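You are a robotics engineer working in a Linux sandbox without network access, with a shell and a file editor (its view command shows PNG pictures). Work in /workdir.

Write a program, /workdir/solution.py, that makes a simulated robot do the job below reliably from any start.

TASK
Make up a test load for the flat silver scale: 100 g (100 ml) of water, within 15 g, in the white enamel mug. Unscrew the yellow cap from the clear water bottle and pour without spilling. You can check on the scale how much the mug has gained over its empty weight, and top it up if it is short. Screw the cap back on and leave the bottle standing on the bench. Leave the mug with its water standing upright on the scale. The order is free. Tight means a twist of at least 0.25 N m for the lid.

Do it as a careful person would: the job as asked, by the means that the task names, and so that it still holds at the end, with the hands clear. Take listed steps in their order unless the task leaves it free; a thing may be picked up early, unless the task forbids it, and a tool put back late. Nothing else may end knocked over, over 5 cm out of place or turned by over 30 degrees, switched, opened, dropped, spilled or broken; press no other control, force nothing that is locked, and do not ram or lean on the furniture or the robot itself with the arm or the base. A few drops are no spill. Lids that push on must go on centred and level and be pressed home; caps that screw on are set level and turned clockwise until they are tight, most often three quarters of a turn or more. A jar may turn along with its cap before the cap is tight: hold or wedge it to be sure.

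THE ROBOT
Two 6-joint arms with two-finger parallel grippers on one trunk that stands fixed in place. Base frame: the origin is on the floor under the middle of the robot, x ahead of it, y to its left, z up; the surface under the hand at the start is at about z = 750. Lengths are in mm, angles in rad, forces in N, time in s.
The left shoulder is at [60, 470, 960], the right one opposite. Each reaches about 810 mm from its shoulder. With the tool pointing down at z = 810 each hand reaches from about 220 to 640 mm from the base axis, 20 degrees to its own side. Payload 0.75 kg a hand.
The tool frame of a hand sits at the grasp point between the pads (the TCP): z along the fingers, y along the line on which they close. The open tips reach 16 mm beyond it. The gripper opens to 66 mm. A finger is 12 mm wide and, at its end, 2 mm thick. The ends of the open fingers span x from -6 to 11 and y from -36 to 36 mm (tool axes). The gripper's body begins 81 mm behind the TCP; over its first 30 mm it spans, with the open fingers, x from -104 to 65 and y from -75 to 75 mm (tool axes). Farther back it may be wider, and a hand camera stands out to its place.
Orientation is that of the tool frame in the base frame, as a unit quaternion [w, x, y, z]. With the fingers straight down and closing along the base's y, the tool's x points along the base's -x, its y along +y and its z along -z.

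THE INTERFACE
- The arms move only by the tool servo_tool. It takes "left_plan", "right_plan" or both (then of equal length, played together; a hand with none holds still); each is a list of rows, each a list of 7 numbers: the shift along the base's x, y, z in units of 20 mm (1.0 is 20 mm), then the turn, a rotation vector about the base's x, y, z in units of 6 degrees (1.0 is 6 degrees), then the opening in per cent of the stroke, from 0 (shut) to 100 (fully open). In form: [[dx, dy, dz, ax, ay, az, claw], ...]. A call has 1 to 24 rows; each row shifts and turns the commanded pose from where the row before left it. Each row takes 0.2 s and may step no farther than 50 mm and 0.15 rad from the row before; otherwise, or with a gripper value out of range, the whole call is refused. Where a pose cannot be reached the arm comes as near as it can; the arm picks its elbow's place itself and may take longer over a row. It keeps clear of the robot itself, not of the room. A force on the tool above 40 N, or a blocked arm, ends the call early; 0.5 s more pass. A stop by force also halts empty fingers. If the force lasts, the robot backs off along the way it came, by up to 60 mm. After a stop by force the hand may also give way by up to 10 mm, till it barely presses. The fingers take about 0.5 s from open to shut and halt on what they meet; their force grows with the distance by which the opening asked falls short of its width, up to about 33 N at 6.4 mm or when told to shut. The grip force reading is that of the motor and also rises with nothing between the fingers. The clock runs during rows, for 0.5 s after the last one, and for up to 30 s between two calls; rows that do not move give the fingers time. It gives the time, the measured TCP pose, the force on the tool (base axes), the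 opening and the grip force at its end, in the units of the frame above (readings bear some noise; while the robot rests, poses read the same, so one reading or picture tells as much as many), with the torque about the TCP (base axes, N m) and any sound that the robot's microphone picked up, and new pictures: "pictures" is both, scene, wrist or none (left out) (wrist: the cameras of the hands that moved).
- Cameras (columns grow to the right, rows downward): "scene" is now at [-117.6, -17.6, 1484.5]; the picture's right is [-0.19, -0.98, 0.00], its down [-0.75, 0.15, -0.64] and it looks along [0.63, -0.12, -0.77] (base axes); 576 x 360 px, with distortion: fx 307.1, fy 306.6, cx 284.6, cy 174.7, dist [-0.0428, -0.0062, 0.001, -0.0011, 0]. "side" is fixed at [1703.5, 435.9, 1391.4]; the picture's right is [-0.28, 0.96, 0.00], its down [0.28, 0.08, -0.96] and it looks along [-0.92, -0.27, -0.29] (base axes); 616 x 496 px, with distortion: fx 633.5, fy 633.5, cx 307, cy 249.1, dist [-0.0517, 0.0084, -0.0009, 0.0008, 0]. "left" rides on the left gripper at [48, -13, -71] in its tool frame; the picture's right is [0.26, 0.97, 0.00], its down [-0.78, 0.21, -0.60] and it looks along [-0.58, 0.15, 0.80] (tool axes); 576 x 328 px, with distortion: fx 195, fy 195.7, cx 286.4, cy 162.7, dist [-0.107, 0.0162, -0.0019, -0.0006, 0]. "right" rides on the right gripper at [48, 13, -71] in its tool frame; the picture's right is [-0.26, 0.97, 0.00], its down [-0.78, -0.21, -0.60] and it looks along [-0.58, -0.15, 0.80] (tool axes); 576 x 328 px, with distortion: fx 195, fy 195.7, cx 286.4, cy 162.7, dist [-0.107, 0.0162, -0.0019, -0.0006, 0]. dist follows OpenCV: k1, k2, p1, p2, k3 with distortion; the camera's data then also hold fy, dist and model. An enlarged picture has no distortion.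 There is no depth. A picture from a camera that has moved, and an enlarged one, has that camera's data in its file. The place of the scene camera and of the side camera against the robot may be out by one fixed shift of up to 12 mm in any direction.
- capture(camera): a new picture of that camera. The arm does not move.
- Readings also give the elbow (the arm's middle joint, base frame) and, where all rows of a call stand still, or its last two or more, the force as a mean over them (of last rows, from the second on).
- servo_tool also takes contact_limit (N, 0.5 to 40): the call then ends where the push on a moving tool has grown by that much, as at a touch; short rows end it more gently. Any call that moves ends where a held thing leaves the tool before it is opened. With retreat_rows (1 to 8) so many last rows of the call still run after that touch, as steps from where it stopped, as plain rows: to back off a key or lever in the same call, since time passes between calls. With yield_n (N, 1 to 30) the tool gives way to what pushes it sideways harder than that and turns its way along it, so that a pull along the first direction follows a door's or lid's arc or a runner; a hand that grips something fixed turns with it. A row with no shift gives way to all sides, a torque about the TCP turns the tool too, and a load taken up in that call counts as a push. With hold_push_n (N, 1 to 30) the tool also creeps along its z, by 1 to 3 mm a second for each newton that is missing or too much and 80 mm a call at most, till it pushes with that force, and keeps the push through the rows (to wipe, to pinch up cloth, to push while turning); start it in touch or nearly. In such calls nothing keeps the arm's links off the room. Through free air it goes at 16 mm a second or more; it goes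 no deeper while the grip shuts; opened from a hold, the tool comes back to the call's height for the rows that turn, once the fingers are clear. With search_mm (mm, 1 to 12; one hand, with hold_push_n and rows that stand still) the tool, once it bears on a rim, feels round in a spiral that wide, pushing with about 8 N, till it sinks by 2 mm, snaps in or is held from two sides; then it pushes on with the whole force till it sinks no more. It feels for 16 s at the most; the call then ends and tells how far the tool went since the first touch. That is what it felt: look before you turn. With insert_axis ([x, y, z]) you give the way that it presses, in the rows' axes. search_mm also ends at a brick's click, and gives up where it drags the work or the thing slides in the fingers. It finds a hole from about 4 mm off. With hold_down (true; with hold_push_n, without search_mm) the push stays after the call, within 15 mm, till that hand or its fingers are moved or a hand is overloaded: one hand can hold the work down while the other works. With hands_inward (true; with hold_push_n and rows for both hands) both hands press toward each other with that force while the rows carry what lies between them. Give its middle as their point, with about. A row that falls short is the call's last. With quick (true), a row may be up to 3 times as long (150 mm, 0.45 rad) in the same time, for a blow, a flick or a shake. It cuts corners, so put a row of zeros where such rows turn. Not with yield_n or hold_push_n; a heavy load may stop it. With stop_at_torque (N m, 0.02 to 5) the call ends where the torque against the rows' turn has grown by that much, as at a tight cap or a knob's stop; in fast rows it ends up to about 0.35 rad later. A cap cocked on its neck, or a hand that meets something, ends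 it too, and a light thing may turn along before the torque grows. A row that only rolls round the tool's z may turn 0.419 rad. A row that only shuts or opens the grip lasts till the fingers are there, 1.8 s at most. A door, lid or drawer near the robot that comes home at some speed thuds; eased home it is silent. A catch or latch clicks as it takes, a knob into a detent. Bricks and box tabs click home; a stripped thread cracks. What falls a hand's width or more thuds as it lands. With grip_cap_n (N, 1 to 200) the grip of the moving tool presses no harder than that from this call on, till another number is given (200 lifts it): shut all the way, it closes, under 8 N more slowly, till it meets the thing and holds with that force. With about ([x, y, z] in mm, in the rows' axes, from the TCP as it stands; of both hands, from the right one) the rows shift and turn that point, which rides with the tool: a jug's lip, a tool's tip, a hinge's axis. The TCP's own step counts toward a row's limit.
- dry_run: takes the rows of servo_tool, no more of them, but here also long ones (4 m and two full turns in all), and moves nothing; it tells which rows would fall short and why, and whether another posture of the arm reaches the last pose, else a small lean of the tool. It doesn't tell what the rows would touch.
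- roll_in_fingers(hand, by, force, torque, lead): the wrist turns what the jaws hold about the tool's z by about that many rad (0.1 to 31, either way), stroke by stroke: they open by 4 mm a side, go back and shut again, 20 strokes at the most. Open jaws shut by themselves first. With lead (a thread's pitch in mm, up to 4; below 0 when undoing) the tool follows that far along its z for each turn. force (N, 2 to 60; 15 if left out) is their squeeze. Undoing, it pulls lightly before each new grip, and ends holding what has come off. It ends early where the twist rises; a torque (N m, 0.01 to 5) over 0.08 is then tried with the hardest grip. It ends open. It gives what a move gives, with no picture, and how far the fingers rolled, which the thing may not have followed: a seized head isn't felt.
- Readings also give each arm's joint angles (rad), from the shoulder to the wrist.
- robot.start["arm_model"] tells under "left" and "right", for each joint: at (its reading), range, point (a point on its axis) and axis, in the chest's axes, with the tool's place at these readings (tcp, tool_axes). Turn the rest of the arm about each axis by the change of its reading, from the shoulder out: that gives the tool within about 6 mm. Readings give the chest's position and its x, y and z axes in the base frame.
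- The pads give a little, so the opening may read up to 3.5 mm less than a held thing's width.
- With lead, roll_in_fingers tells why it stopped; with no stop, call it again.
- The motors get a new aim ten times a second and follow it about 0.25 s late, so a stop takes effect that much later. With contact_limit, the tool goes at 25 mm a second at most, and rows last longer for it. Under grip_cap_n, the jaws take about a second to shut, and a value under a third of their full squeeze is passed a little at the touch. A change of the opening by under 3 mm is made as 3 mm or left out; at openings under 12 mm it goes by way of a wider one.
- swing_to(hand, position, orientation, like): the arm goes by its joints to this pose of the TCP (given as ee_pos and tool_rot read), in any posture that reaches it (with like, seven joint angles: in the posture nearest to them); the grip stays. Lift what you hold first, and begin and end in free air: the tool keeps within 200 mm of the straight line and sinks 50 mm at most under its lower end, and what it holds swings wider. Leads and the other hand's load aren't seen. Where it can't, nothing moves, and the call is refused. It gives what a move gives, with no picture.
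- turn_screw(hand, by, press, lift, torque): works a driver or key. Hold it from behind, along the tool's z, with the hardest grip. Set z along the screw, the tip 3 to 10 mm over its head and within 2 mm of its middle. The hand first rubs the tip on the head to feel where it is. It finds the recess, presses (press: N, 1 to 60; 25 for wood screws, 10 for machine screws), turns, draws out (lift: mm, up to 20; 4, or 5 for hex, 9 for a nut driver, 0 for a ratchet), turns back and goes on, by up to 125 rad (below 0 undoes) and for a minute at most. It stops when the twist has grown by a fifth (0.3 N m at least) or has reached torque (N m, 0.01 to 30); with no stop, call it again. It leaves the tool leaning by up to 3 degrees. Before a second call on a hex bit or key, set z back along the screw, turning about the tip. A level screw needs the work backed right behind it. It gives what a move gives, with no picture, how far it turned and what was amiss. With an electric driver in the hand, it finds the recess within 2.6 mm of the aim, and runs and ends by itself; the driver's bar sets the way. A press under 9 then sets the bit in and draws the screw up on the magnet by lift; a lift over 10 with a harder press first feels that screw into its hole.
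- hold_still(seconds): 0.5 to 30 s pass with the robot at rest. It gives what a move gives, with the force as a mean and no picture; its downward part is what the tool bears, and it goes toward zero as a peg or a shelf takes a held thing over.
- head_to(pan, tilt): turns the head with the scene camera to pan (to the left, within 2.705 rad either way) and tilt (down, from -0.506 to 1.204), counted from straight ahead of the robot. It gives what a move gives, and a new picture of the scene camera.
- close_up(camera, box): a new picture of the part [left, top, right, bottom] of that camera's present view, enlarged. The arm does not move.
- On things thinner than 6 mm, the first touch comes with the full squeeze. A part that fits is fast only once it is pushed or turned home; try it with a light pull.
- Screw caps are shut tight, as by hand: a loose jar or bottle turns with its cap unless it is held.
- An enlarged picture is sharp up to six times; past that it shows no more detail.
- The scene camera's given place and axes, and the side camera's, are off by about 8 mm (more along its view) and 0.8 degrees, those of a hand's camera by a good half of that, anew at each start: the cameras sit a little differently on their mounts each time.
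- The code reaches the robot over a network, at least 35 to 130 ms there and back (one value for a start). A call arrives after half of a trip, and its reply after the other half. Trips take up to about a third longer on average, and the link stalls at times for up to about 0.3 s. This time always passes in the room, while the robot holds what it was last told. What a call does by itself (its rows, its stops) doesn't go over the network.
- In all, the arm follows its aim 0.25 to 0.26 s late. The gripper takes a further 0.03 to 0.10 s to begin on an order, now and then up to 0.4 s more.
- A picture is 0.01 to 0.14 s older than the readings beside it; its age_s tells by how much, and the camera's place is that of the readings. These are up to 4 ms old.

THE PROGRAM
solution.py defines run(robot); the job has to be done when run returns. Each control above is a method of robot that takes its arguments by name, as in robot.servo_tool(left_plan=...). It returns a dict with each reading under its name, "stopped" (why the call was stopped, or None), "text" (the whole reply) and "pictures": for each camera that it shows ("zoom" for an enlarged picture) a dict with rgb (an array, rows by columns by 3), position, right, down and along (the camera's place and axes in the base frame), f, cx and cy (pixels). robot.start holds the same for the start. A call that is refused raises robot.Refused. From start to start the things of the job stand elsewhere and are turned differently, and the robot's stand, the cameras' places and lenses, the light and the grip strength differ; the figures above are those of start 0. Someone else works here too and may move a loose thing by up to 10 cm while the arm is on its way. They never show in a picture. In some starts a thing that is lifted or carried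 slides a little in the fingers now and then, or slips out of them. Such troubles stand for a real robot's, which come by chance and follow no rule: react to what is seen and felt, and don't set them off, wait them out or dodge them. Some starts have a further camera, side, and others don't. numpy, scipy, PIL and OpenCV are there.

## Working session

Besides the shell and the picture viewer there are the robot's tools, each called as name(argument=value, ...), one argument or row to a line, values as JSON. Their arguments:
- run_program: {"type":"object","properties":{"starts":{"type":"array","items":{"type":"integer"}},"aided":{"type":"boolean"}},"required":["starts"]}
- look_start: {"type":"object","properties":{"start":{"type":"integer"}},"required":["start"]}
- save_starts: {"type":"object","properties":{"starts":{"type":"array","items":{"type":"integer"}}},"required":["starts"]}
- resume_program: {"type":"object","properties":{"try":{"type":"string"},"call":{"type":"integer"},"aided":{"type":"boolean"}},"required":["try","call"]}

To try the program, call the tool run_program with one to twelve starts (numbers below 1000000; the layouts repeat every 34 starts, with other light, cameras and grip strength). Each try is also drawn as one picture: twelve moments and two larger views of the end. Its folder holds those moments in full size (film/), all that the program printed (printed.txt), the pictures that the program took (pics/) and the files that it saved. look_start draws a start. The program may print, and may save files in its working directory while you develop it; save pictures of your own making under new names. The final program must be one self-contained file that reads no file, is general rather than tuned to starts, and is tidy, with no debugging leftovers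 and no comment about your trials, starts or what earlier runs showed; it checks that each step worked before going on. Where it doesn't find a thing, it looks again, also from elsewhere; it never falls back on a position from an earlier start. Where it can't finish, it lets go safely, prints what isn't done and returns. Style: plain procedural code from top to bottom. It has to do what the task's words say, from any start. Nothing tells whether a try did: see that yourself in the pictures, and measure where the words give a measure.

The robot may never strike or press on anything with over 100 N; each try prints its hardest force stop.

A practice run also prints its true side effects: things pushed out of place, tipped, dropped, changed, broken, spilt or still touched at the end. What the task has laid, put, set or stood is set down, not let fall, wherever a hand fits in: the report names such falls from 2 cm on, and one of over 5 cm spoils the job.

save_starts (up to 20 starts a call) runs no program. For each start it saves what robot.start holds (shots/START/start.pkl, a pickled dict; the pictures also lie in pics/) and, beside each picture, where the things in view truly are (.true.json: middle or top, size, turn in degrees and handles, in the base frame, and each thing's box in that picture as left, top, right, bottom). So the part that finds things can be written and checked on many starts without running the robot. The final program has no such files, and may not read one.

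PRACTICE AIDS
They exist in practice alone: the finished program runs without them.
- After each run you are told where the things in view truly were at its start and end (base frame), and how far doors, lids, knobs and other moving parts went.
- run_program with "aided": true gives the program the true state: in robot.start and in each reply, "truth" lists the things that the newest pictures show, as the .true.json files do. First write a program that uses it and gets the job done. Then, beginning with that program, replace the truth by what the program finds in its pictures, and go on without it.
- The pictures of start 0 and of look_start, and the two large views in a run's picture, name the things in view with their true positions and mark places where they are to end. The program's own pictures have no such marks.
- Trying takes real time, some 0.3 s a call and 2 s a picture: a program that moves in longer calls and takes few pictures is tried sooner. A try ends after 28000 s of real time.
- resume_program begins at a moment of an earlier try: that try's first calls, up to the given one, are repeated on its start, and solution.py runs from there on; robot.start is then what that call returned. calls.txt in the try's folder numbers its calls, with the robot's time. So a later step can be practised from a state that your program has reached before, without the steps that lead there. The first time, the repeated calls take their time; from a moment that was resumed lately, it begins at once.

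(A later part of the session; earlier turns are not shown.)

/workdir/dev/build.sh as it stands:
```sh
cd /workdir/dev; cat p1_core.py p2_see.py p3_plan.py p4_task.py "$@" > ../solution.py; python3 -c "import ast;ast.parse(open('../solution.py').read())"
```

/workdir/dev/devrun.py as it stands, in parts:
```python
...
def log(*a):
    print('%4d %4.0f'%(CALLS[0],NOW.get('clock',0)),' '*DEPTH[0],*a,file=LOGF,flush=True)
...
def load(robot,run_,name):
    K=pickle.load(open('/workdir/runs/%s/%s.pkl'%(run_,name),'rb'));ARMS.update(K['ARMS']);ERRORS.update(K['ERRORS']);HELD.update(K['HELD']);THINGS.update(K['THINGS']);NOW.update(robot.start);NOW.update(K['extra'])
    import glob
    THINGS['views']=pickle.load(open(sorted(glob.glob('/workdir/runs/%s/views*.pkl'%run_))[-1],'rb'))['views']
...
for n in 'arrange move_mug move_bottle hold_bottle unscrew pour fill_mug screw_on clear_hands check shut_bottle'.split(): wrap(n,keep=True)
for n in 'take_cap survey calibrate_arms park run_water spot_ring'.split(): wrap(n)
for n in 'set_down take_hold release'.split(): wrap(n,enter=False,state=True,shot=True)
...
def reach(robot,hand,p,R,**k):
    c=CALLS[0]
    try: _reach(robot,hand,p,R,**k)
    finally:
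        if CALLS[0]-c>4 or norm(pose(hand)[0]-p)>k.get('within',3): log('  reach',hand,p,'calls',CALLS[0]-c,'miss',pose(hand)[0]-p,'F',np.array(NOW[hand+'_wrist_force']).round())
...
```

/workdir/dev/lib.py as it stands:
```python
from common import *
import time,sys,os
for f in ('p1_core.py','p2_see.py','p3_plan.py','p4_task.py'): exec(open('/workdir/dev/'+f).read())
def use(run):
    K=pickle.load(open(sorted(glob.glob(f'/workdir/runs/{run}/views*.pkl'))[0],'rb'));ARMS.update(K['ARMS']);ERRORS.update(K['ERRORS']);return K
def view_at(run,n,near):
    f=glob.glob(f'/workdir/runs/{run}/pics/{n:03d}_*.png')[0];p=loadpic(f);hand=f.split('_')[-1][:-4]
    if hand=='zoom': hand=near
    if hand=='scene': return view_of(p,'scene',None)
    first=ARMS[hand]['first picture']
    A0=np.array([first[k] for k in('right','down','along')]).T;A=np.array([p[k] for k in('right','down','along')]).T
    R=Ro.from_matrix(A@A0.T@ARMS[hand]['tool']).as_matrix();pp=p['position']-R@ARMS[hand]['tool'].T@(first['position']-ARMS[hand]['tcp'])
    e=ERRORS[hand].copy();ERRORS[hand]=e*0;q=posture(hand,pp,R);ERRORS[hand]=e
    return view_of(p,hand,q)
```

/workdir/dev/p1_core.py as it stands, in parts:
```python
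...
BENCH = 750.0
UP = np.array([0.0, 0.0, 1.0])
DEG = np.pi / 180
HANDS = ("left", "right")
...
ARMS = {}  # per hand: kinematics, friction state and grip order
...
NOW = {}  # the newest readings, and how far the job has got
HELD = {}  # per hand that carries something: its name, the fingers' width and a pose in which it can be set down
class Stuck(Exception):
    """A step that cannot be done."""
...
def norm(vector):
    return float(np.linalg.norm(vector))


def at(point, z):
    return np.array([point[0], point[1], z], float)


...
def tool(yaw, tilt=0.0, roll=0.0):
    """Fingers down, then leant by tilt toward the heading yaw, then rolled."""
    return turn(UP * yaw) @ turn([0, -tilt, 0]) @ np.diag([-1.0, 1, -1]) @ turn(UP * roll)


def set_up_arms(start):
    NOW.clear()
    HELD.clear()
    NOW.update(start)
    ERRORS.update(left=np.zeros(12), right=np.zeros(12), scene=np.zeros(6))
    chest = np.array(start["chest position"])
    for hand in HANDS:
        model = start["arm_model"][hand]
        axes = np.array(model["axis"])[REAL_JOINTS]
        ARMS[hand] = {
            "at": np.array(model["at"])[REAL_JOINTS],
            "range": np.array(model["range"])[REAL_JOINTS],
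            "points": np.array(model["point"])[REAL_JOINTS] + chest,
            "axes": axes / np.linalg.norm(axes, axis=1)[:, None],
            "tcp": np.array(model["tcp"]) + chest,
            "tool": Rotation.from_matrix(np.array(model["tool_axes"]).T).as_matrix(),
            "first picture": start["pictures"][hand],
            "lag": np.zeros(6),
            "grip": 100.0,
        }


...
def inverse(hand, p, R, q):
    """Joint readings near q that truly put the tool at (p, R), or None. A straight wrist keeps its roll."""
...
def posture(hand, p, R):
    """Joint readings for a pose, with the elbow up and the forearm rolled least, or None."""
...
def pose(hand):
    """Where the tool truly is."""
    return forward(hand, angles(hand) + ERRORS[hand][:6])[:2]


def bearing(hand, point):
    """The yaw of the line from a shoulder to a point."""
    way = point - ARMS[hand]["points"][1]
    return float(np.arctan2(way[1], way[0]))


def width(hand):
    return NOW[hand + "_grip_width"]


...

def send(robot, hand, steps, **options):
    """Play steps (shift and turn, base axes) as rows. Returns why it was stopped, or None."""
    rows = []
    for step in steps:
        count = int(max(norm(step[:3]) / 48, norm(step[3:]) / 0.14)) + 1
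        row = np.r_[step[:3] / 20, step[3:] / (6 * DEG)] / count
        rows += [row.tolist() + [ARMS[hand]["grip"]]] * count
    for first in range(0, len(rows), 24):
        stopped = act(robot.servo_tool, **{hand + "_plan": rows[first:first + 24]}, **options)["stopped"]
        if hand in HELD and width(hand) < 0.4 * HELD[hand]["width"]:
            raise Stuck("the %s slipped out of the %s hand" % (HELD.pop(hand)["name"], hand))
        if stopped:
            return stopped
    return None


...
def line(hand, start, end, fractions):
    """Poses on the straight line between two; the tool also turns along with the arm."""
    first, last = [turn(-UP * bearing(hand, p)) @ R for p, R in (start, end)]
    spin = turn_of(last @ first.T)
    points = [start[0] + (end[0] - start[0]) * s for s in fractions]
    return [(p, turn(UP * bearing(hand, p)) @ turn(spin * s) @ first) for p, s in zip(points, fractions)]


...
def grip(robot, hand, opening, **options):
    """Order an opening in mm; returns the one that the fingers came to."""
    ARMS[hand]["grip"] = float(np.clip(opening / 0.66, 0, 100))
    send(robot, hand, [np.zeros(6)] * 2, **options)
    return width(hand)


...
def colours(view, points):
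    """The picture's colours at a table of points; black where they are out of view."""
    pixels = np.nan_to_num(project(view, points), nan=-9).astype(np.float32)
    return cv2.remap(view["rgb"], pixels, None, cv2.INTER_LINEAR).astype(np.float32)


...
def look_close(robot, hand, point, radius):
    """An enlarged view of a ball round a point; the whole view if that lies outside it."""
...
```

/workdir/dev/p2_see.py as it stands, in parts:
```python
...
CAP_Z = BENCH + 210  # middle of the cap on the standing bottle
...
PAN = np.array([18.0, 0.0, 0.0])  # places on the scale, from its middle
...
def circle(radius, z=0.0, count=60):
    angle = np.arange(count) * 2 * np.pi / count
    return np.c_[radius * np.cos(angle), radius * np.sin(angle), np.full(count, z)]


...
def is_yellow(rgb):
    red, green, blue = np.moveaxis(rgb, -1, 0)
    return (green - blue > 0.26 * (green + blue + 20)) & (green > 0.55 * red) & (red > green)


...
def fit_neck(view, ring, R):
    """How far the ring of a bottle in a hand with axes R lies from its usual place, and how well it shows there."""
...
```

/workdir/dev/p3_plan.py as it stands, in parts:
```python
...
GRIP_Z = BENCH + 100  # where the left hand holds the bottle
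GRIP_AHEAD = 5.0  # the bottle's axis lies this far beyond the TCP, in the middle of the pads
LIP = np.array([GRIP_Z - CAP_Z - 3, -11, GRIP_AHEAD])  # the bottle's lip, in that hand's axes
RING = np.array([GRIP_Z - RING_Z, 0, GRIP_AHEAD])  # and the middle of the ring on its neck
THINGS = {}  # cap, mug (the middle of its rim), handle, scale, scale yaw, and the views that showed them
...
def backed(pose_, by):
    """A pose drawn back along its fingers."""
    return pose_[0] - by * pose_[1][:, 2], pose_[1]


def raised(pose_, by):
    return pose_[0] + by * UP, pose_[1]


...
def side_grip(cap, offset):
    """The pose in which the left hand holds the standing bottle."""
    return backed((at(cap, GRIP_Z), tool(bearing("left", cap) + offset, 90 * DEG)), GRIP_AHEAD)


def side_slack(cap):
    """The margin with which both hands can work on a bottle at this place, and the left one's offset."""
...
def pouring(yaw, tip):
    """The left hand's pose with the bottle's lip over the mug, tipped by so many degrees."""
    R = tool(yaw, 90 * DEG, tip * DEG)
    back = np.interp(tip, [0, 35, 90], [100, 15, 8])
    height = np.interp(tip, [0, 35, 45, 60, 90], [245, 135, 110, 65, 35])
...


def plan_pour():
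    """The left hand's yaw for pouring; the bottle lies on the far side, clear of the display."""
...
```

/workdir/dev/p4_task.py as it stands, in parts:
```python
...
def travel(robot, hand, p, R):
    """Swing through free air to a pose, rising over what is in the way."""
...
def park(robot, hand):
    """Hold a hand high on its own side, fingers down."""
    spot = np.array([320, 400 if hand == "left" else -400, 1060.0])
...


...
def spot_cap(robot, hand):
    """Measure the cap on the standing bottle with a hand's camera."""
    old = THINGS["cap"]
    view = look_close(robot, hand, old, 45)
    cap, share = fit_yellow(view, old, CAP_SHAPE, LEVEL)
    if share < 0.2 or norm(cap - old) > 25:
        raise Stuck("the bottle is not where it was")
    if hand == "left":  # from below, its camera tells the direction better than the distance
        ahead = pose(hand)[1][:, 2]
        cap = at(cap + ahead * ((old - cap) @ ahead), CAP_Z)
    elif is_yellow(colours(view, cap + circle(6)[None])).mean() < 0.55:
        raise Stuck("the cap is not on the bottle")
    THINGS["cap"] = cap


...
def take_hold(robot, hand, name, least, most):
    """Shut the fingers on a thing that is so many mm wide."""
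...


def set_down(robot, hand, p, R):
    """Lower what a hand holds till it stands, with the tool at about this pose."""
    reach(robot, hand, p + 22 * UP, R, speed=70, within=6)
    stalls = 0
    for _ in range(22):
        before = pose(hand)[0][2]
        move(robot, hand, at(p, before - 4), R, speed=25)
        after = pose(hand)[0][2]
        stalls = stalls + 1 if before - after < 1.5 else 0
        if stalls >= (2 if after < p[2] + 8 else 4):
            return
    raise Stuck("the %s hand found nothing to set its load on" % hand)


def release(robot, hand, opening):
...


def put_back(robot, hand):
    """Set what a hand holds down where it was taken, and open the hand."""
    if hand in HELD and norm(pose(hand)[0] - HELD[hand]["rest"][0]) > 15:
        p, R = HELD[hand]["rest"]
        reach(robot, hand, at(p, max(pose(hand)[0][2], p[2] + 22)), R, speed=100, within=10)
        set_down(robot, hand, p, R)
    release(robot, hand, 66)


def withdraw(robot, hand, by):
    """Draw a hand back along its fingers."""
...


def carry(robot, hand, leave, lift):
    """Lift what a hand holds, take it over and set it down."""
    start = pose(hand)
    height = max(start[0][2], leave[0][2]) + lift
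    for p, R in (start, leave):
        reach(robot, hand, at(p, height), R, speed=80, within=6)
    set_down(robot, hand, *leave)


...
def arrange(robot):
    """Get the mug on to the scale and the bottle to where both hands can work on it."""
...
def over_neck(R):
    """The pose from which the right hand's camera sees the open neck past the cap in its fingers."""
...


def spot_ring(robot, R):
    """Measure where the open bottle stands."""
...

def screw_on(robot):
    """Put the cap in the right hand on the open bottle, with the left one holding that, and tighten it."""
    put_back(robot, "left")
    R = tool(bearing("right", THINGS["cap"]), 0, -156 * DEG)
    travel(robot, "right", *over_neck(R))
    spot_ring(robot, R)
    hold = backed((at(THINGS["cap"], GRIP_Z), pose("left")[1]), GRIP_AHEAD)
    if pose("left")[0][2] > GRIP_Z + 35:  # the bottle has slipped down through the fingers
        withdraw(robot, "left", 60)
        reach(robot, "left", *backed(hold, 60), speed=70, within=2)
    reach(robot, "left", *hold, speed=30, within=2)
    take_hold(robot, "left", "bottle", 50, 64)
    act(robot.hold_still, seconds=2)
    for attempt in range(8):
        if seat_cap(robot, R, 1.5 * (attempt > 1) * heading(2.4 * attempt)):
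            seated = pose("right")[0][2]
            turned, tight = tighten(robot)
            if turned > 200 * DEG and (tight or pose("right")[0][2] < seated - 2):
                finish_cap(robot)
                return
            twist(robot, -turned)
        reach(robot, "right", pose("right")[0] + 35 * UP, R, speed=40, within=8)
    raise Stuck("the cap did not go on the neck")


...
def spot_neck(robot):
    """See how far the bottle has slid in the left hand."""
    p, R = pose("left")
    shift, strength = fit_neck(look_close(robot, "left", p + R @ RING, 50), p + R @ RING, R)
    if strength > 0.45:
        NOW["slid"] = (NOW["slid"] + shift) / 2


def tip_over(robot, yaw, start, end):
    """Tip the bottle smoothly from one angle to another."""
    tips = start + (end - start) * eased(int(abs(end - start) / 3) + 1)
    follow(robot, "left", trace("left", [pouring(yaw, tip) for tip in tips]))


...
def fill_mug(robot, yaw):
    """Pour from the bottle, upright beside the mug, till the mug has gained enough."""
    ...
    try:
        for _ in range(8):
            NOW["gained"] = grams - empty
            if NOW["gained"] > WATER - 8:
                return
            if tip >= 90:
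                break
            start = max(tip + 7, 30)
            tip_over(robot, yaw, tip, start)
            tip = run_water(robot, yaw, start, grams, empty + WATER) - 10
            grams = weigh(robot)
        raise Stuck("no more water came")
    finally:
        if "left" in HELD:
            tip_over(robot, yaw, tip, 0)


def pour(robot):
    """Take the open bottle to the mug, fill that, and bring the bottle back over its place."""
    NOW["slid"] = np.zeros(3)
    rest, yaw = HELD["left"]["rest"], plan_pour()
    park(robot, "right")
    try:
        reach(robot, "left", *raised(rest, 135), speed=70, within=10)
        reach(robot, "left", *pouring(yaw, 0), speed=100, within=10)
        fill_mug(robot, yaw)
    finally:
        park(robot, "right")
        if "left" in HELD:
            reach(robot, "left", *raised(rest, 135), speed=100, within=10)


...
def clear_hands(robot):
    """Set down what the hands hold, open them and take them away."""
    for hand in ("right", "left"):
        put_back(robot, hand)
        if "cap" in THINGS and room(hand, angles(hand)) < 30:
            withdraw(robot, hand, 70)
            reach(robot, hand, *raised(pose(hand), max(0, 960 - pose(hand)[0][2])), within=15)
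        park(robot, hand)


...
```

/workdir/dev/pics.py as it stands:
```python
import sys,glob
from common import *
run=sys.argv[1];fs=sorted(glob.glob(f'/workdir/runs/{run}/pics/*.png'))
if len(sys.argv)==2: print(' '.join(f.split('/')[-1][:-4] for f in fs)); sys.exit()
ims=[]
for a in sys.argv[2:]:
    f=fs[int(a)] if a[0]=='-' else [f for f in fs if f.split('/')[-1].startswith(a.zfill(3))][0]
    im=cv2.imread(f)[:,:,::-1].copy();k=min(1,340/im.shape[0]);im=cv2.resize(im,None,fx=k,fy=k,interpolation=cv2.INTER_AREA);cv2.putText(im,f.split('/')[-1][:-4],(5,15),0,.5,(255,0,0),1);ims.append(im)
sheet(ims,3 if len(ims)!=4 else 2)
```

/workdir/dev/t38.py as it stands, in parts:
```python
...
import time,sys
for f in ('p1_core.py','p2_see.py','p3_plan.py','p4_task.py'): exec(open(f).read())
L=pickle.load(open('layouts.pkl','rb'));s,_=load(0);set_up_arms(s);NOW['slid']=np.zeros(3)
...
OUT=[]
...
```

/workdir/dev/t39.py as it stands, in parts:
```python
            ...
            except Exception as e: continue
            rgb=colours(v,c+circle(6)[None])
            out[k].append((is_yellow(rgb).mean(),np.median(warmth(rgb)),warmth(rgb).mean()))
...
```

View /workdir/dev/sheet.png

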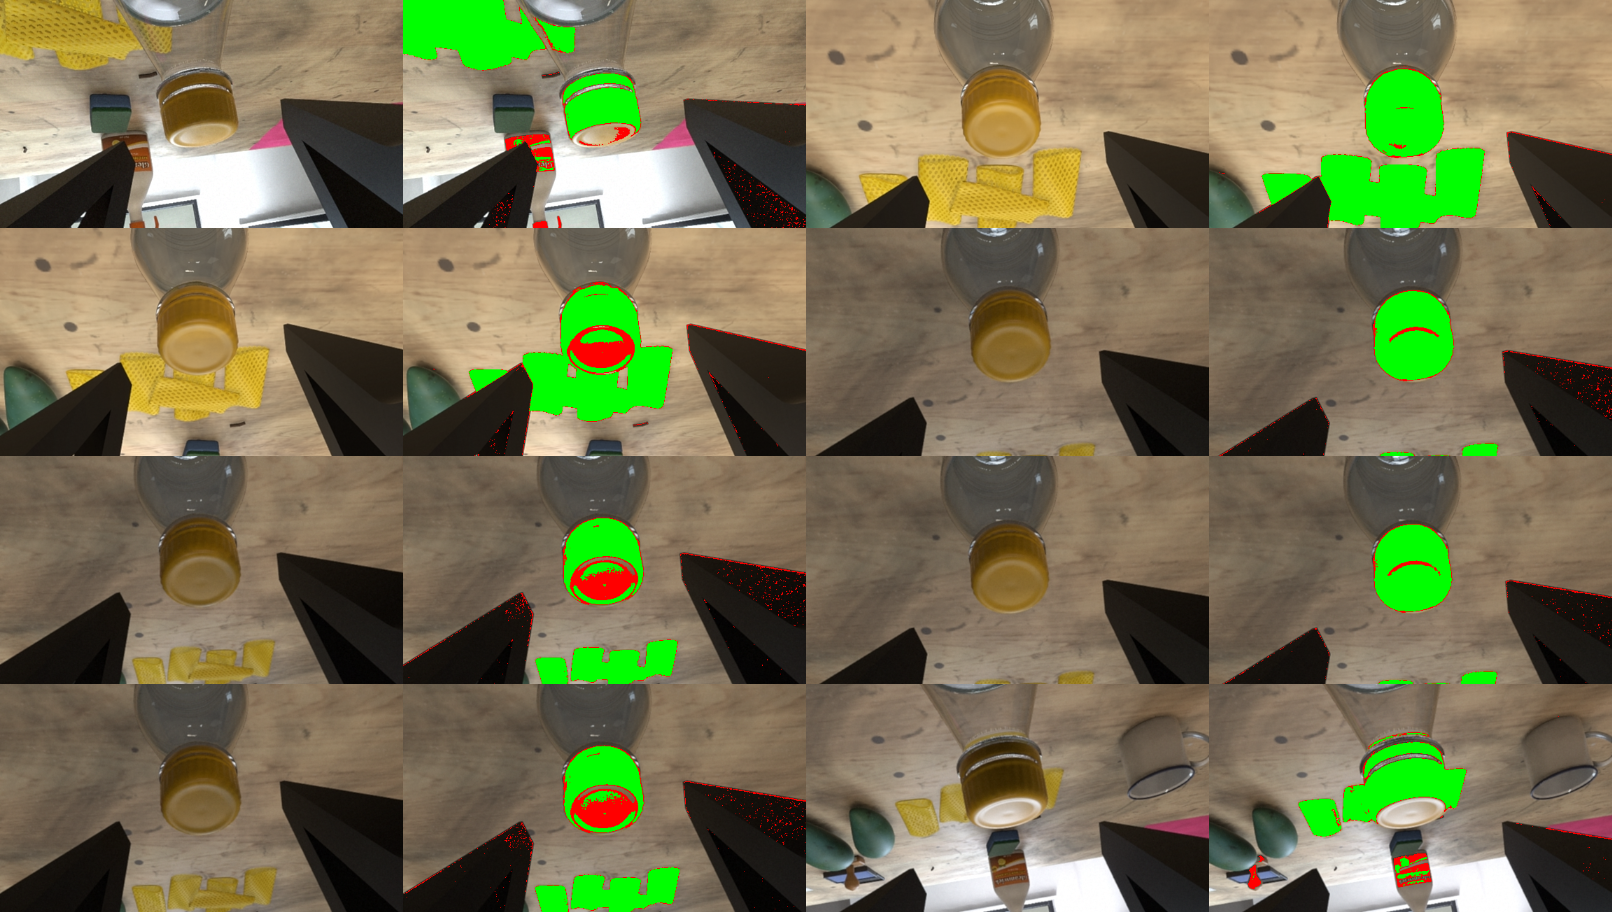

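```bash
cd /workdir/dev; python3 - <<'E'
s=open('t39.py').read()
s=s.replace("rgb=colours(v,c+circle(6)[None])","w=at(v['place']-c,0);rgb=colours(v,c+15*w/norm(w)+circle(3)[None])")
open('t39.py','w').write(s)
E
python3 t39.py; grep -h "bottle in hand" ../runs/02[78]*/log.txt | cut -c1-120; grep -l slipped ../runs/*/log.txt; grep -h "take_hold  left bottle" ../runs/02[78]*/log.txt | grep -o "w[0-9.]*" | sort | uniq -c | tr '\n' ' '; sed -n 120,135p ../runs/033_start34/calls.txt | cut -c1-250
```

```text
cap 125
[[0.8 0.8 0.9 1.  1.  1. ]
 [0.6 0.6 0.6 0.6 0.6 0.6]
 [0.6 0.6 0.6 0.6 0.6 0.6]]
[[1.  1.  1.  1.  1.  1. ]
 [0.8 0.8 0.8 0.8 0.8 0.8]
 [0.8 0.8 0.8 0.8 0.8 0.8]]
ring 39
[[0.1 0.1 0.1 0.1 0.1 0.1]
 [0.1 0.1 0.1 0.1 0.1 0.1]
 [0.1 0.1 0.2 0.2 0.2 0.2]]
[[0.1 0.1 0.1 0.1 0.2 0.2]
 [0.2 0.2 0.2 0.2 0.2 0.2]
 [0.3 0.3 0.3 0.3 0.3 0.3]]
 221  257    bottle in hand [-5.9  2.9  1.8] slid [-4.6  1.3  2.2]
 286  338    bottle in hand [-2.1 -1.1  6.7] slid [-0.3  1.7 -3.7]
 230  253    bottle in hand [-2.4 -1.5 15. ] slid [-4.6  1.4 11.6]
 345  428    bottle in hand [-9.4 -0.7  5.8] slid [2.8 0.5 3.2]
 275  330    bottle in hand [ 0.6 -0.1  6.9] slid [-2.5  1.9  1.8]
 203  228    bottle in hand [-10.   -1.    9.3] slid [-5.7  1.4  1.7]
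 234  264    bottle in hand [-10.6  -3.7  10.8] slid [-3.9  0.5 -2.6]
 239  257    bottle in hand [-6.4 -2.   6.6] slid [-4.8  0.5  1.2]
 232  253    bottle in hand [-5.   3.5  4.1] slid [-3.7  0.8  3.4]
 232  257    bottle in hand [-7.1 -1.1 15.3] slid [-5.7  1.8 14.1]
 237  265    bottle in hand [-11.6   2.9   4.7] slid [-5.5  3.4 -0.5]
 266  286    bottle in hand [-6.5 -1.5  4.2] slid [-2.7  0.6  1. ]
 234  251    bottle in hand [-6.2  2.5  0.1] slid [-3.7  0.7  4.5]
 227  270    bottle in hand [-12.8   3.5  10. ] slid [-5.4  1.9  9.2]
 233  259    bottle in hand [-10.6   1.5   9.9] slid [-7.1  0.5  3.4]
 232  254    bottle in hand [-6.2  1.1 -0.5] slid [-5.6  1.9  2.9]
 232  253    bottle in hand [  5.1  -2.5 -11.1] slid [ 4.5  1.6 -7. ]
 284  333    bottle in hand [-8.9 -0.6  8.3] slid [-5.5  1.5  4.5]
../runs/022_start12/log.txt
../runs/022_start22/log.txt
      1 w57.9       1 w58.0       2 w58.1       1 w58.2      12 w58.5       1 w58.6       2 w58.7       2 w59.0       1 w59.1       1 w59.2       2 w59.4       1 w59.5       2 w59.6       3 w59.8       1 w59.9       2 w60.3       1 w60.5 120 181.7 s servo_tool
121 185.5 s servo_tool
122 186.9 s servo_tool
123 188.2 s servo_tool
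124 193.9 s servo_tool
125 195.7 s servo_tool
126 198.1 s servo_tool
127 199.9 s servo_tool
128 201.4 s servo_tool
129 206.6 s servo_tool
130 207.7 s servo_tool
131 212.1 s servo_tool
132 212.2 s capture
133 212.3 s capture
134 214.2 s servo_tool
135 214.2 s capture
```

```bash
cd /workdir/dev; python3 - <<'E'
import cv2
im=cv2.imread('../start0/pics/000_side.png');print(im.shape)
cv2.imwrite('sheet.png',cv2.resize(im,None,fx=2,fy=2,interpolation=cv2.INTER_CUBIC))
E
ls ../runs/033_start34 ../runs/033_start34/film
```

```text
(496, 616, 3)
../runs/033_start34:
calls.txt
film
film.png
pics
printed.txt
solution.py

../runs/033_start34/film:
00_0s.png
01_24s.png
02_43s.png
03_85s.png
04_101s.png
05_121s.png
06_149s.png
07_175s.png
08_207s.png
09_238s.png
10_282s.png
11_330s.png
```

```bash
cd /workdir/dev; cat x1.py; ls ../runs | tail -30 | tr '\n' ' '; ls ../runs/028_start*/pour_*.pkl
```

```text
def resume(robot):
    load(robot,'022_start12','screw_on_140');NOW['slid']=np.zeros(3)
    log(NOW['shut'],NOW['gained'],list(HELD))
    screw_on(robot)
    clear_hands(robot)
027_start20 027_start23 028_start0 028_start18 028_start24 028_start25 028_start26 028_start27 028_start28 028_start29 028_start30 028_start31 028_start32 028_start33 029_start27 030_start27 031_start22 032_start12 033_start34 033_start35 033_start36 033_start37 033_start38 033_start39 033_start40 033_start41 033_start42 033_start43 033_start44 033_start45 ../runs/028_start0/pour_131.pkl
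../runs/028_start18/pour_135.pkl
../runs/028_start24/pour_125.pkl
../runs/028_start25/pour_129.pkl
../runs/028_start26/pour_133.pkl
../runs/028_start27/pour_165.pkl
../runs/028_start28/pour_131.pkl
../runs/028_start29/pour_132.pkl
../runs/028_start30/pour_128.pkl
../runs/028_start31/pour_128.pkl
../runs/028_start32/pour_128.pkl
../runs/028_start33/pour_181.pkl
```

```bash
cd /workdir/dev; cat > x1.py <<'E'
def resume(robot):
    load(robot,'028_start24','pour_125');NOW['slid']=np.zeros(3)
    park(robot,'right')
    rest=HELD['left']['rest']
    for up in (0,15,30,45,60,75,90):
        release(robot,'left',66)
        reach(robot,'left',*raised(rest,up),speed=40,within=3)
        w=grip(robot,'left',0)
        p,R=pose('left')
        v=look_close(robot,'left',p+R@(RING+[20,0,0]),60)
        pickle.dump((v,p,R,w),open('neck%d.pkl'%up,'wb'))
        log(up,p-rest[0],w,fit_neck(v,p+R@RING,R))
E
sh build.sh devrun.py x1.py
```

```text
(no output)
```

resume_program(
  try="028_start24",
  call=125,
  aided=true,
)

```text
start 24: the program ran to its end; ended at 224 s after 39 calls; force stops 0; side effects: bottle is still touched; bottle/cap is still touched; picture: runs/034_start24/film.png
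truly, at the start (base frame, mm): water bottle middle [229.0, -135.0, 856.0], turned 34.0 degrees; enamel mug middle [395.0, 15.0, 790.0], turned 175.0 degrees; fruit scale pan top [350.0, 200.0, 768.0], turned -90.0 degrees; lid middle [229.0, -135.0, 960.0], turned 34.0 degrees; fruit scale tare button middle [246.0, 145.0, 769.0], slid to -0.0 (shut 0.0, open 2.0); fruit scale middle [332.0, 200.0, 759.0], turned -90.0 degrees
truly, at the end (base frame, mm): water bottle middle [364.0, -101.0, 857.0], turned 21.0 degrees; enamel mug middle [341.0, 197.0, 808.0], turned -174.0 degrees; fruit scale pan top [350.0, 200.0, 768.0], turned -90.0 degrees; lid middle [320.0, -401.0, 1073.0], turned 144.0 degrees; fruit scale tare button middle [246.0, 145.0, 769.0], slid to -0.0 (shut 0.0, open 2.0); fruit scale middle [332.0, 200.0, 759.0], turned -90.0 degrees; foam sleeve middle [640.0, -284.0, 758.0], its own corners [[576.0, -260.0, 759.0], [580.0, -318.0, 760.0], [704.0, -309.0, 757.0], [700.0, -251.0, 760.0]], 100% lying open; foam sleeve middle [660.0, -360.0, 770.0], its own corners [[610.0, -406.0, 773.0], [663.0, -428.0, 775.0], [711.0, -314.0, 766.0], [658.0, -292.0, 771.0]], 100% lying open; foam sleeve middle [665.0, -361.0, 757.0], its own corners [[604.0, -329.0, 760.0], [601.0, -387.0, 756.0], [726.0, -393.0, 760.0], [729.0, -335.0, 757.0]], 100% lying open
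truly, parts that move: fruit scale tare button slides from 0 (shut) to 2 (open) mm: -0 at the start, -0 to -0 on the way, -0 at the end
```

```bash
cd /workdir/dev; grep -v "release\|park" ../runs/034_start24/log.txt | cut -c1-200; python3 pics.py 034_start24 $(python3 pics.py 034_start24 | tr ' ' '\n' | grep zoom | cut -c1-3 | tail -7)
```

```text
   0    0     TRUTH bottle [ 365 -102  857] y21 t0 | mug [341 197 808] y-174 t0 | lid [ 369  -99 1017] y-23 t1 | scale [332 200 759] y-90 t0
   4  194     TRUTH lid [ 322 -400 1073] y144 t2
   8  198  0 [ 0.1 -0.2  0.1] 59.4 (array([-1.9,  1. ,  2.6]), 0.38095238095238093)
  14  203  15 [ 0.2 -0.3 15.1] 59.4 (array([-0.4,  0.8,  8.5]), 0.42857142857142855)
  19  207  30 [-0.1  0.1 30.1] 59.8 (array([11.6,  2. , 11.4]), 0.5714285714285714)
  24  211  45 [ 0.8 -0.8 44.7] 58.0 (array([17.9,  2.7, 15.8]), 0.47619047619047616)
  29  216  60 [ 1.1 -1.1 59.7] 47.5 (array([30.1,  3. , 19.8]), 0.5238095238095238)
  31  217     TRUTH lid [ 320 -401 1073] y144 t2
  34  220  75 [ 0.7  0.  74.8] 37.4 (array([31.7, -0.3, 28.6]), 0.14285714285714285)
  39  224  90 [ 1.  -0.6 91.4] 27.4 (array([11.2, -0.2,  0. ]), 0.0)
```

View /workdir/dev/sheet.png

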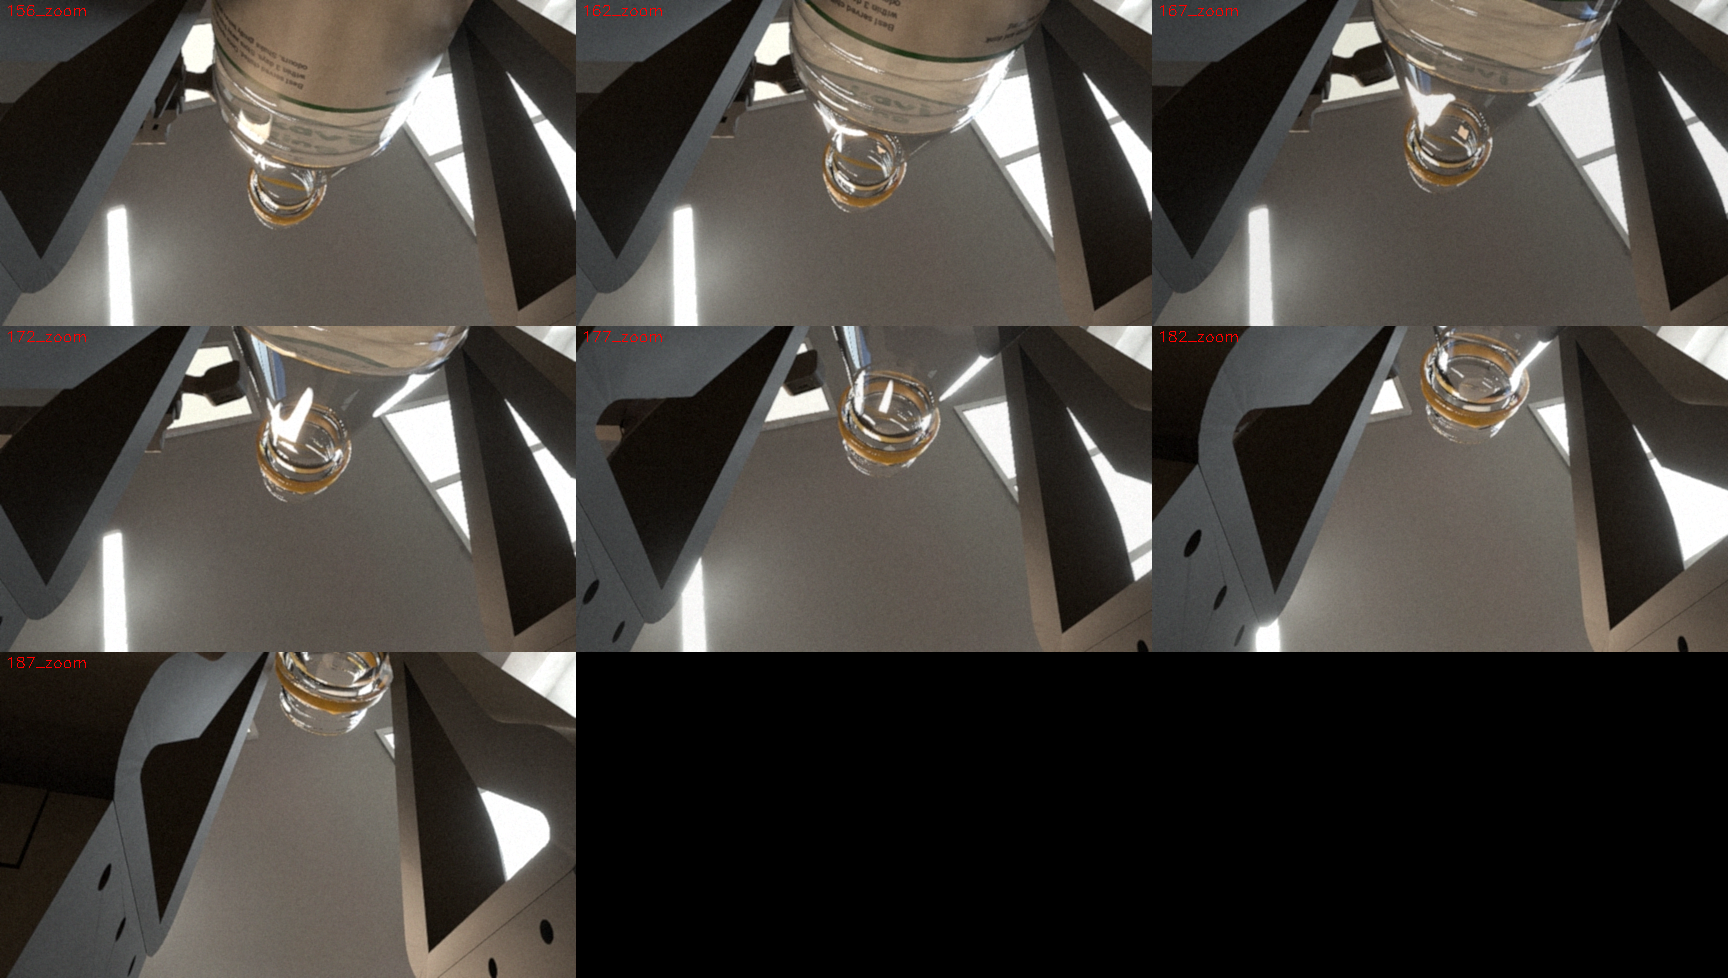

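```bash
cd /workdir/dev; mkdir -p old/v1; cp p1_core.py p2_see.py p3_plan.py p4_task.py old/v1/; python3 - <<'E'
def sub(f,a,b):
    s=open(f).read();assert s.count(a)==1,(f,a,s.count(a));open(f,'w').write(s.replace(a,b))
sub('p1_core.py','''        if hand in HELD and width(hand) < 0.4 * HELD[hand]["width"]:
            raise Stuck("the %s slipped out of the %s hand" % (HELD.pop(hand)["name"], hand))
        if stopped:
''','''        feel_load(hand)
        if stopped:
''')
sub('p1_core.py','''def send(robot, hand, steps, **options):''','''def feel_load(hand):
    """Fingers that have closed further tell that their load has slid in them or is gone."""
    if hand not in HELD:
        return
    load = HELD[hand]
    if width(hand) < 0.35 * load["width"]:
        raise Stuck("the %s slipped out of the %s hand" % (HELD.pop(hand)["name"], hand))
    if width(hand) < load["width"] - 6:
        load["width"] = width(hand)
        raise Stuck("the %s slid in the %s hand" % (load["name"], hand))


def send(robot, hand, steps, **options):''')
sub('p4_task.py','''    if hand == "left":  # from below, its camera tells the direction better than the distance
        ahead = pose(hand)[1][:, 2]
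        cap = at(cap + ahead * ((old - cap) @ ahead), CAP_Z)
    elif is_yellow(colours(view, cap + circle(6)[None])).mean() < 0.55:
        raise''','''    toward = at(view["place"] - cap, 0)
    near_wall = cap + 15 * toward / norm(toward) + circle(3)  # unlike the top, it shows no glare
    if hand == "left":  # from below, its camera tells the direction better than the distance
        ahead = pose(hand)[1][:, 2]
        cap = at(cap + ahead * ((old - cap) @ ahead), CAP_Z)
    elif not NOW["shut"] and is_yellow(colours(view, near_wall[None])).mean() < 0.35:
        raise''')
sub('p4_task.py','''def set_down(robot, hand, p, R):
    """Lower what a hand holds till it stands, with the tool at about this pose."""
    reach(robot, hand, p + 22 * UP, R, speed=70, within=6)
    stalls = 0
    for _ in range(22):
''','''def lift_over(robot, hand, goal, height):
    """Take what a hand holds straight up to a height, and then over a pose."""
    for p, R in (pose(hand), goal):
        reach(robot, hand, at(p, height), R, speed=80, within=8)


def set_down(robot, hand, p, R, above=22):
    """Lower what a hand holds till it stands, with the tool at about this pose; feel for it from so far above."""
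    if pose(hand)[0][2] > p[2] + above:
        reach(robot, hand, p + above * UP, R, speed=70, within=6)
    stalls = 0
    for _ in range(17 + above // 3):
''')
sub('p4_task.py','''        p, R = HELD[hand]["rest"]
        reach(robot, hand, at(p, max(pose(hand)[0][2], p[2] + 22)), R, speed=100, within=10)
        set_down(robot, hand, p, R)
''','''        p, R = HELD[hand]["rest"]
        may_hang = HELD[hand]["name"] == "bottle"  # it can slide down as far as its neck
        if norm((pose(hand)[0] - p)[:2]) > 20:
            lift_over(robot, hand, (p, R), CARRY_Z if may_hang else max(pose(hand)[0][2], p[2] + 22))
        set_down(robot, hand, p, R, 115 if may_hang else 22)
''')
sub('p4_task.py','''    start = pose(hand)
    height = max(start[0][2], leave[0][2]) + lift
    for p, R in (start, leave):
        reach(robot, hand, at(p, height), R, speed=80, within=6)
''','''    lift_over(robot, hand, leave, max(pose(hand)[0][2], leave[0][2]) + lift)
''')
sub('p4_task.py','''def screw_on(robot):
    """Put the cap in the right hand on the open bottle, with the left one holding that, and tighten it."""
    put_back(robot, "left")
    R = tool(bearing("right", THINGS["cap"]), 0, -156 * DEG)
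    travel(robot, "right", *over_neck(R))
    spot_ring(robot, R)
    hold = backed((at(THINGS["cap"], GRIP_Z), pose("left")[1]), GRIP_AHEAD)
    if pose("left")[0][2] > GRIP_Z + 35:  # the bottle has slipped down through the fingers
        withdraw(robot, "left", 60)
        reach(robot, "left", *backed(hold, 60), speed=70, within=2)
    reach(robot, "left", *hold, speed=30, within=2)
    take_hold(robot, "left", "bottle", 50, 64)
''','''def stand_bottle(robot, R):
    """Let the open bottle stand freely, see where it is with the right hand turned to R, and hold it there."""
    put_back(robot, "left")
    too_high = pose("left")[0][2] > GRIP_Z + 25  # the bottle has slipped down through the fingers
    if too_high:
        withdraw(robot, "left", 65)
        reach(robot, "left", at(pose("left")[0], GRIP_Z), pose("left")[1], speed=70, within=5)
    travel(robot, "right", *over_neck(R))
    spot_ring(robot, R)
    hold = backed((at(THINGS["cap"], GRIP_Z), pose("left")[1]), GRIP_AHEAD)
    if norm(pose("left")[0] - hold[0]) > 40:
        reach(robot, "left", *backed(hold, 55), speed=40, within=1.5)
    reach(robot, "left", *hold, speed=30, within=2)
    take_hold(robot, "left", "bottle", 50, 64)


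def screw_on(robot):
    """Put the cap in the right hand on the open bottle, with the left one holding that, and tighten it."""
    R = tool(bearing("right", THINGS["cap"]), 0, -156 * DEG)
    stand_bottle(robot, R)
''')
sub('p4_task.py','''    too_high = pose("left")[0][2] > GRIP_Z + 25  # the bottle has slipped down through the fingers
    if too_high:
''','''    if pose("left")[0][2] > GRIP_Z + 25:  # the bottle has slipped down through the fingers
''')
sub('p4_task.py','''    if strength > 0.45:
        NOW["slid"] = (NOW["slid"] + shift) / 2
''','''    if strength > 0.45:
        NOW["slid"] = (NOW["slid"] + shift) / 2
    if NOW["slid"][0] > 10 and NOW["slid"][2] > 8:  # so far down that the lip's place is not sure
        raise Stuck("the bottle slid in the left hand")
''')
sub('p4_task.py','''    """Take the open bottle to the mug, fill that, and bring the bottle back over its place."""
    NOW["slid"] = np.zeros(3)
    rest, yaw = HELD["left"]["rest"], plan_pour()
    park(robot, "right")
    try:
        reach(robot, "left", *raised(rest, 135), speed=70, within=10)
        reach(robot, "left", *pouring(yaw, 0), speed=100, within=10)
        fill_mug(robot, yaw)
    finally:
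        park(robot, "right")
        if "left" in HELD:
            reach(robot, "left", *raised(rest, 135), speed=100, within=10)
''','''    """Take the open bottle to the mug and fill that."""
    NOW["slid"] = np.zeros(3)
    yaw = plan_pour()
    park(robot, "right")
    try:
        lift_over(robot, "left", pouring(yaw, 0), CARRY_Z)
        reach(robot, "left", *pouring(yaw, 0), speed=80, within=10)
        fill_mug(robot, yaw)
    finally:
        park(robot, "right")
''')
sub('p4_task.py','''    for hand in ("right", "left"):
        put_back(robot, hand)
        if "cap" in THINGS''','''    for hand in HANDS:
        put_back(robot, hand)
    for hand in ("right", "left"):
        if "cap" in THINGS''')
sub('p3_plan.py','''GRIP_AHEAD = 5.0''','''CARRY_Z = BENCH + 305  # where it carries it, clear of the mug even if it should hang by its neck
GRIP_AHEAD = 5.0''')
E
cat t38.py
```

```text
from common import *
import time,sys
for f in ('p1_core.py','p2_see.py','p3_plan.py','p4_task.py'): exec(open(f).read())
L=pickle.load(open('layouts.pkl','rb'));s,_=load(0);set_up_arms(s);NOW['slid']=np.zeros(3)
is_wood=lambda rgb: np.ones(rgb.shape[:-1],bool)
colours=lambda v,p: p
OUT=[]
def move_mug(robot,h,take,leave):
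    Q=leave[1]@take[1].T;m=min(slack(h,[e,raised(e,55),backed(e,85)],('mug','handle')) for e in (take,leave))
    THINGS['mug']=leave[0]+Q@(THINGS['mug']-take[0]);THINGS['handle']+=turn_of(Q)[2]
    OUT.append(f'{h[0]} m{m:.0f} t{np.arccos(-take[1][2,2])/DEG:.0f}')
def move_bottle(robot,goal):
    m,t=plan_bottle(goal);OUT.append(f'B{goal[:2].astype(int)} m{m:.0f} t{t/DEG:.0f}')
    if m<0: raise Stuck('cannot carry')
    THINGS['cap']=goal
seed=int(sys.argv[1]);rng=np.random.default_rng(seed)
for rep in range(int(sys.argv[2])):
  for i in range(34):
    T=L[i];y=T['yaw']*DEG;OUT.clear();t0=time.time()
    while True:
        cap,mug=at(T['bottle'],CAP_Z),at(T['mug']-12*heading(y),828);d=heading(rng.uniform(0,6.283))*rng.uniform(50,100)
        which='mug' if rng.random()<0.7 else 'cap'
        if which=='mug': mug=mug+d
        else: cap=cap+d
        sc=T['pan']-PAN
        ok=norm((mug-cap)[:2])>100 and all(norm(np.maximum(np.abs((p-sc)[:2])-[110,85],0))>r for p,r in((mug,55),(cap,45))) and min(mug[0],cap[0])>215
        if ok: break
    THINGS.update({'cap':cap,'mug':mug,'handle':y,'scale':sc,'scale yaw':0.,'views':[0],'places seen':[]})
    try:
        arrange(None);plan_pour();res='ok'
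    except Stuck as e: res='FAIL '+str(e)
    print(i,which,'mug',mug[:2].astype(int),'cap',cap[:2].astype(int),'pan',T['pan'][:2].astype(int),res,*OUT,f'{time.time()-t0:.0f}s',flush=True)
```

```bash
cd /workdir/dev; python3 - <<'E'
def sub(f,a,b):
    s=open(f).read();assert s.count(a)==1,(f,a,s.count(a));open(f,'w').write(s.replace(a,b))
sub('p4_task.py','''def tip_over(robot, yaw, start, end):
    """Tip the bottle smoothly from one angle to another."""
''','''def tip_over(robot, yaw, end):
    """Tip the bottle smoothly to an angle."""
    start = np.arccos(np.clip(-pose("left")[1][2, 0], -1, 1)) / DEG
''')
sub('p4_task.py','tip_over(robot, yaw, tip, start)','tip_over(robot, yaw, start)')
sub('p4_task.py','tip_over(robot, yaw, tip, 0)','tip_over(robot, yaw, 0)')
s=open('t38.py').read()
s=s.replace("arrange(None);plan_pour();res='ok'","""arrange(None);yw=plan_pour();res='ok'
        rest=side_grip(THINGS['cap'],side_slack(THINGS['cap'])[1]);po=pouring(yw,0)
        P=[rest,(at(rest[0],CARRY_Z),rest[1]),(at(po[0],CARRY_Z),po[1]),po]
        q=posture('left',*rest);mx=0;sp=99
        for a,b in zip(P,P[1:]):
            for p_,R_ in line('left',a,b,np.linspace(0,1,15)):
                q2=inverse('left',p_,R_,q)
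                if q2 is None: raise Stuck('transit %s'%p_)
                mx=max(mx,np.abs(q2-q).max()/DEG);q=q2;sp=min(sp,np.abs(ARMS['left']['range']-q[:,None]).min()/DEG)
        OUT[:]=['step %.0f spare %.0f'%(mx,sp),str((q/DEG).astype(int))]""")
s=s.replace("if which=='mug': mug=mug+d\n        else: cap=cap+d","if rep==0: break\n        if which=='mug': mug=mug+d\n        else: cap=cap+d").replace("if rep==0: break","sc=T['pan']-PAN\n        if rep==0: break")
open('t41.py','w').write(s)
E
timeout 550 python3 t41.py 1 1 | cut -c1-170
```

```text
0 mug mug [329 -29] cap [ 396 -175] pan [401 250] ok step 6 spare 20 [ 13   3 154  -6 -67   2] 1s
1 mug mug [337  51] cap [ 447 -164] pan [448 205] ok step 5 spare 20 [ 21  10 142   1 -62   0] 1s
2 mug mug [578  36] cap [ 528 -153] pan [498 264] ok step 7 spare 20 [ 31  10 141  44 -69 -19] 1s
3 mug mug [494  45] cap [ 683 -209] pan [592 200] ok step 4 spare 20 [ 16  25 113   2 -49  -1] 1s
4 mug mug [ 295 -150] cap [ 475 -374] pan [398  69] ok step 4 spare 16 [ 36  17 129   1 -56  -1] 1s
5 mug mug [437  10] cap [ 580 -240] pan [498 198] ok step 5 spare 20 [ 19  15 131  -1 -57   0] 1s
6 cap mug [613  65] cap [490 -76] pan [570 250] ok step 5 spare 20 [ 12  20 123   3 -54  -2] 1s
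7 cap mug [309  33] cap [ 288 -176] pan [356 250] ok step 6 spare 20 [  3   3 154 -33 -71  12] 1s
8 mug mug [544  82] cap [ 493 -256] pan [448 256] ok step 6 spare 20 [ 13   7 147  -1 -64   0] 1s
9 cap mug [ 573 -116] cap [ 426 -367] pan [448 103] ok step 3 spare 20 [ 30  18 126   0 -55   0] 1s
10 mug mug [ 621 -142] cap [ 599 -255] pan [498  88] ok step 3 spare 20 [ 21  30 104 -31 -49  21] 1s
11 cap mug [598 -73] cap [ 333 -173] pan [497 200] ok step 4 spare 20 [  7  24 115 -45 -59  27] 1s
12 mug mug [361 -83] cap [ 384 -381] pan [448 125] ok step 4 spare 20 [ 27  16 129  -2 -56   1] 1s
13 cap mug [394  36] cap [ 299 -267] pan [330 250] ok step 7 spare 18 [  1   2 155 -41 -73  14] 1s
14 cap mug [ 301 -104] cap [ 340 -447] pan [398  71] ok step 4 spare 17 [ 30  19 124 -17 -55  10] 1s
15 cap mug [483  38] cap [318 -37] pan [396 250] ok step 6 spare 20 [  9   4 152 -16 -67   6] 1s
16 mug mug [ 518 -150] cap [ 352 -324] pan [448  56] ok step 3 spare 20 [ 33  23 118  -2 -51   1] 1s
17 cap mug [588 -62] cap [ 453 -209] pan [531 200] ok step 5 spare 20 [ 19  18 127   6 -55  -3] 1s
18 cap mug [292 106] cap [ 369 -135] pan [346 300] ok step 7 spare 20 [-13   5 151 -55 -76  19] 1s
19 mug mug [384 -96] cap [ 482 -305] pan [448 147] ok step 4 spare 20 [ 28  14 134   3 -59  -1] 1s
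20 mug mug [568  85] cap [ 494 -164] pan [576 250] ok step 5 spare 20 [ 12  20 122   3 -53  -2] 1s
21 mug mug [ 582 -106] cap [ 424 -319] pan [448  86] ok step 3 spare 22 [ 32  19 124   2 -54  -1] 1s
22 cap mug [549 133] cap [511 -20] pan [577 300] ok step 6 spare 20 [  7  18 126   2 -55  -1] 2s
23 mug mug [590  23] cap [ 315 -101] pan [448 253] ok step 5 spare 20 [ -1  20 122 -57 -68  30] 2s
24 mug mug [406  13] cap [ 229 -135] pan [350 200] ok step 6 spare 18 [ 14   5 150 -27 -68  10] 2s
25 cap mug [416  61] cap [ 403 -213] pan [398 229] ok step 6 spare 20 [ 15   5 151 -10 -66   4] 1s
26 mug mug [572 210] cap [ 357 -118] pan [448 372] ok step 8 spare 20 [-12   5 150 -24 -68   9] 1s
27 mug mug [598 173] cap [ 455 -187] pan [498 329] ok step 7 spare 20 [  2   9 143  -2 -63   0] 1s
28 cap mug [491  -3] cap [ 408 -147] pan [448 173] ok step 5 spare 20 [ 23  12 137  -1 -60   0] 1s
29 mug mug [439  -7] cap [ 469 -177] pan [455 200] ok step 4 spare 20 [  8  19 124 -42 -62  23] 1s
30 mug mug [549   5] cap [ 507 -166] pan [448 244] ok step 6 spare 20 [ 16   7 146   1 -64   0] 1s
31 mug mug [421  57] cap [ 239 -126] pan [365 300] ok step 7 spare 20 [-10   5 151 -48 -73  17] 1s
32 mug mug [359  80] cap [481 -84] pan [448 329] ok step 7 spare 20 [ -1   5 151 -12 -66   4] 1s
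33 mug mug [345   4] cap [ 351 -221] pan [440 250] ok step 5 spare 20 [  2  13 136 -36 -65  17] 1s
```

```bash
cd /workdir/dev; sed -i "s/for n in 'take_cap survey calibrate_arms park run_water spot_ring'/for n in 'take_cap survey calibrate_arms park run_water spot_ring lift_over stand_bottle'/" devrun.py; sh build.sh devrun.py
```

```text
(no output)
```

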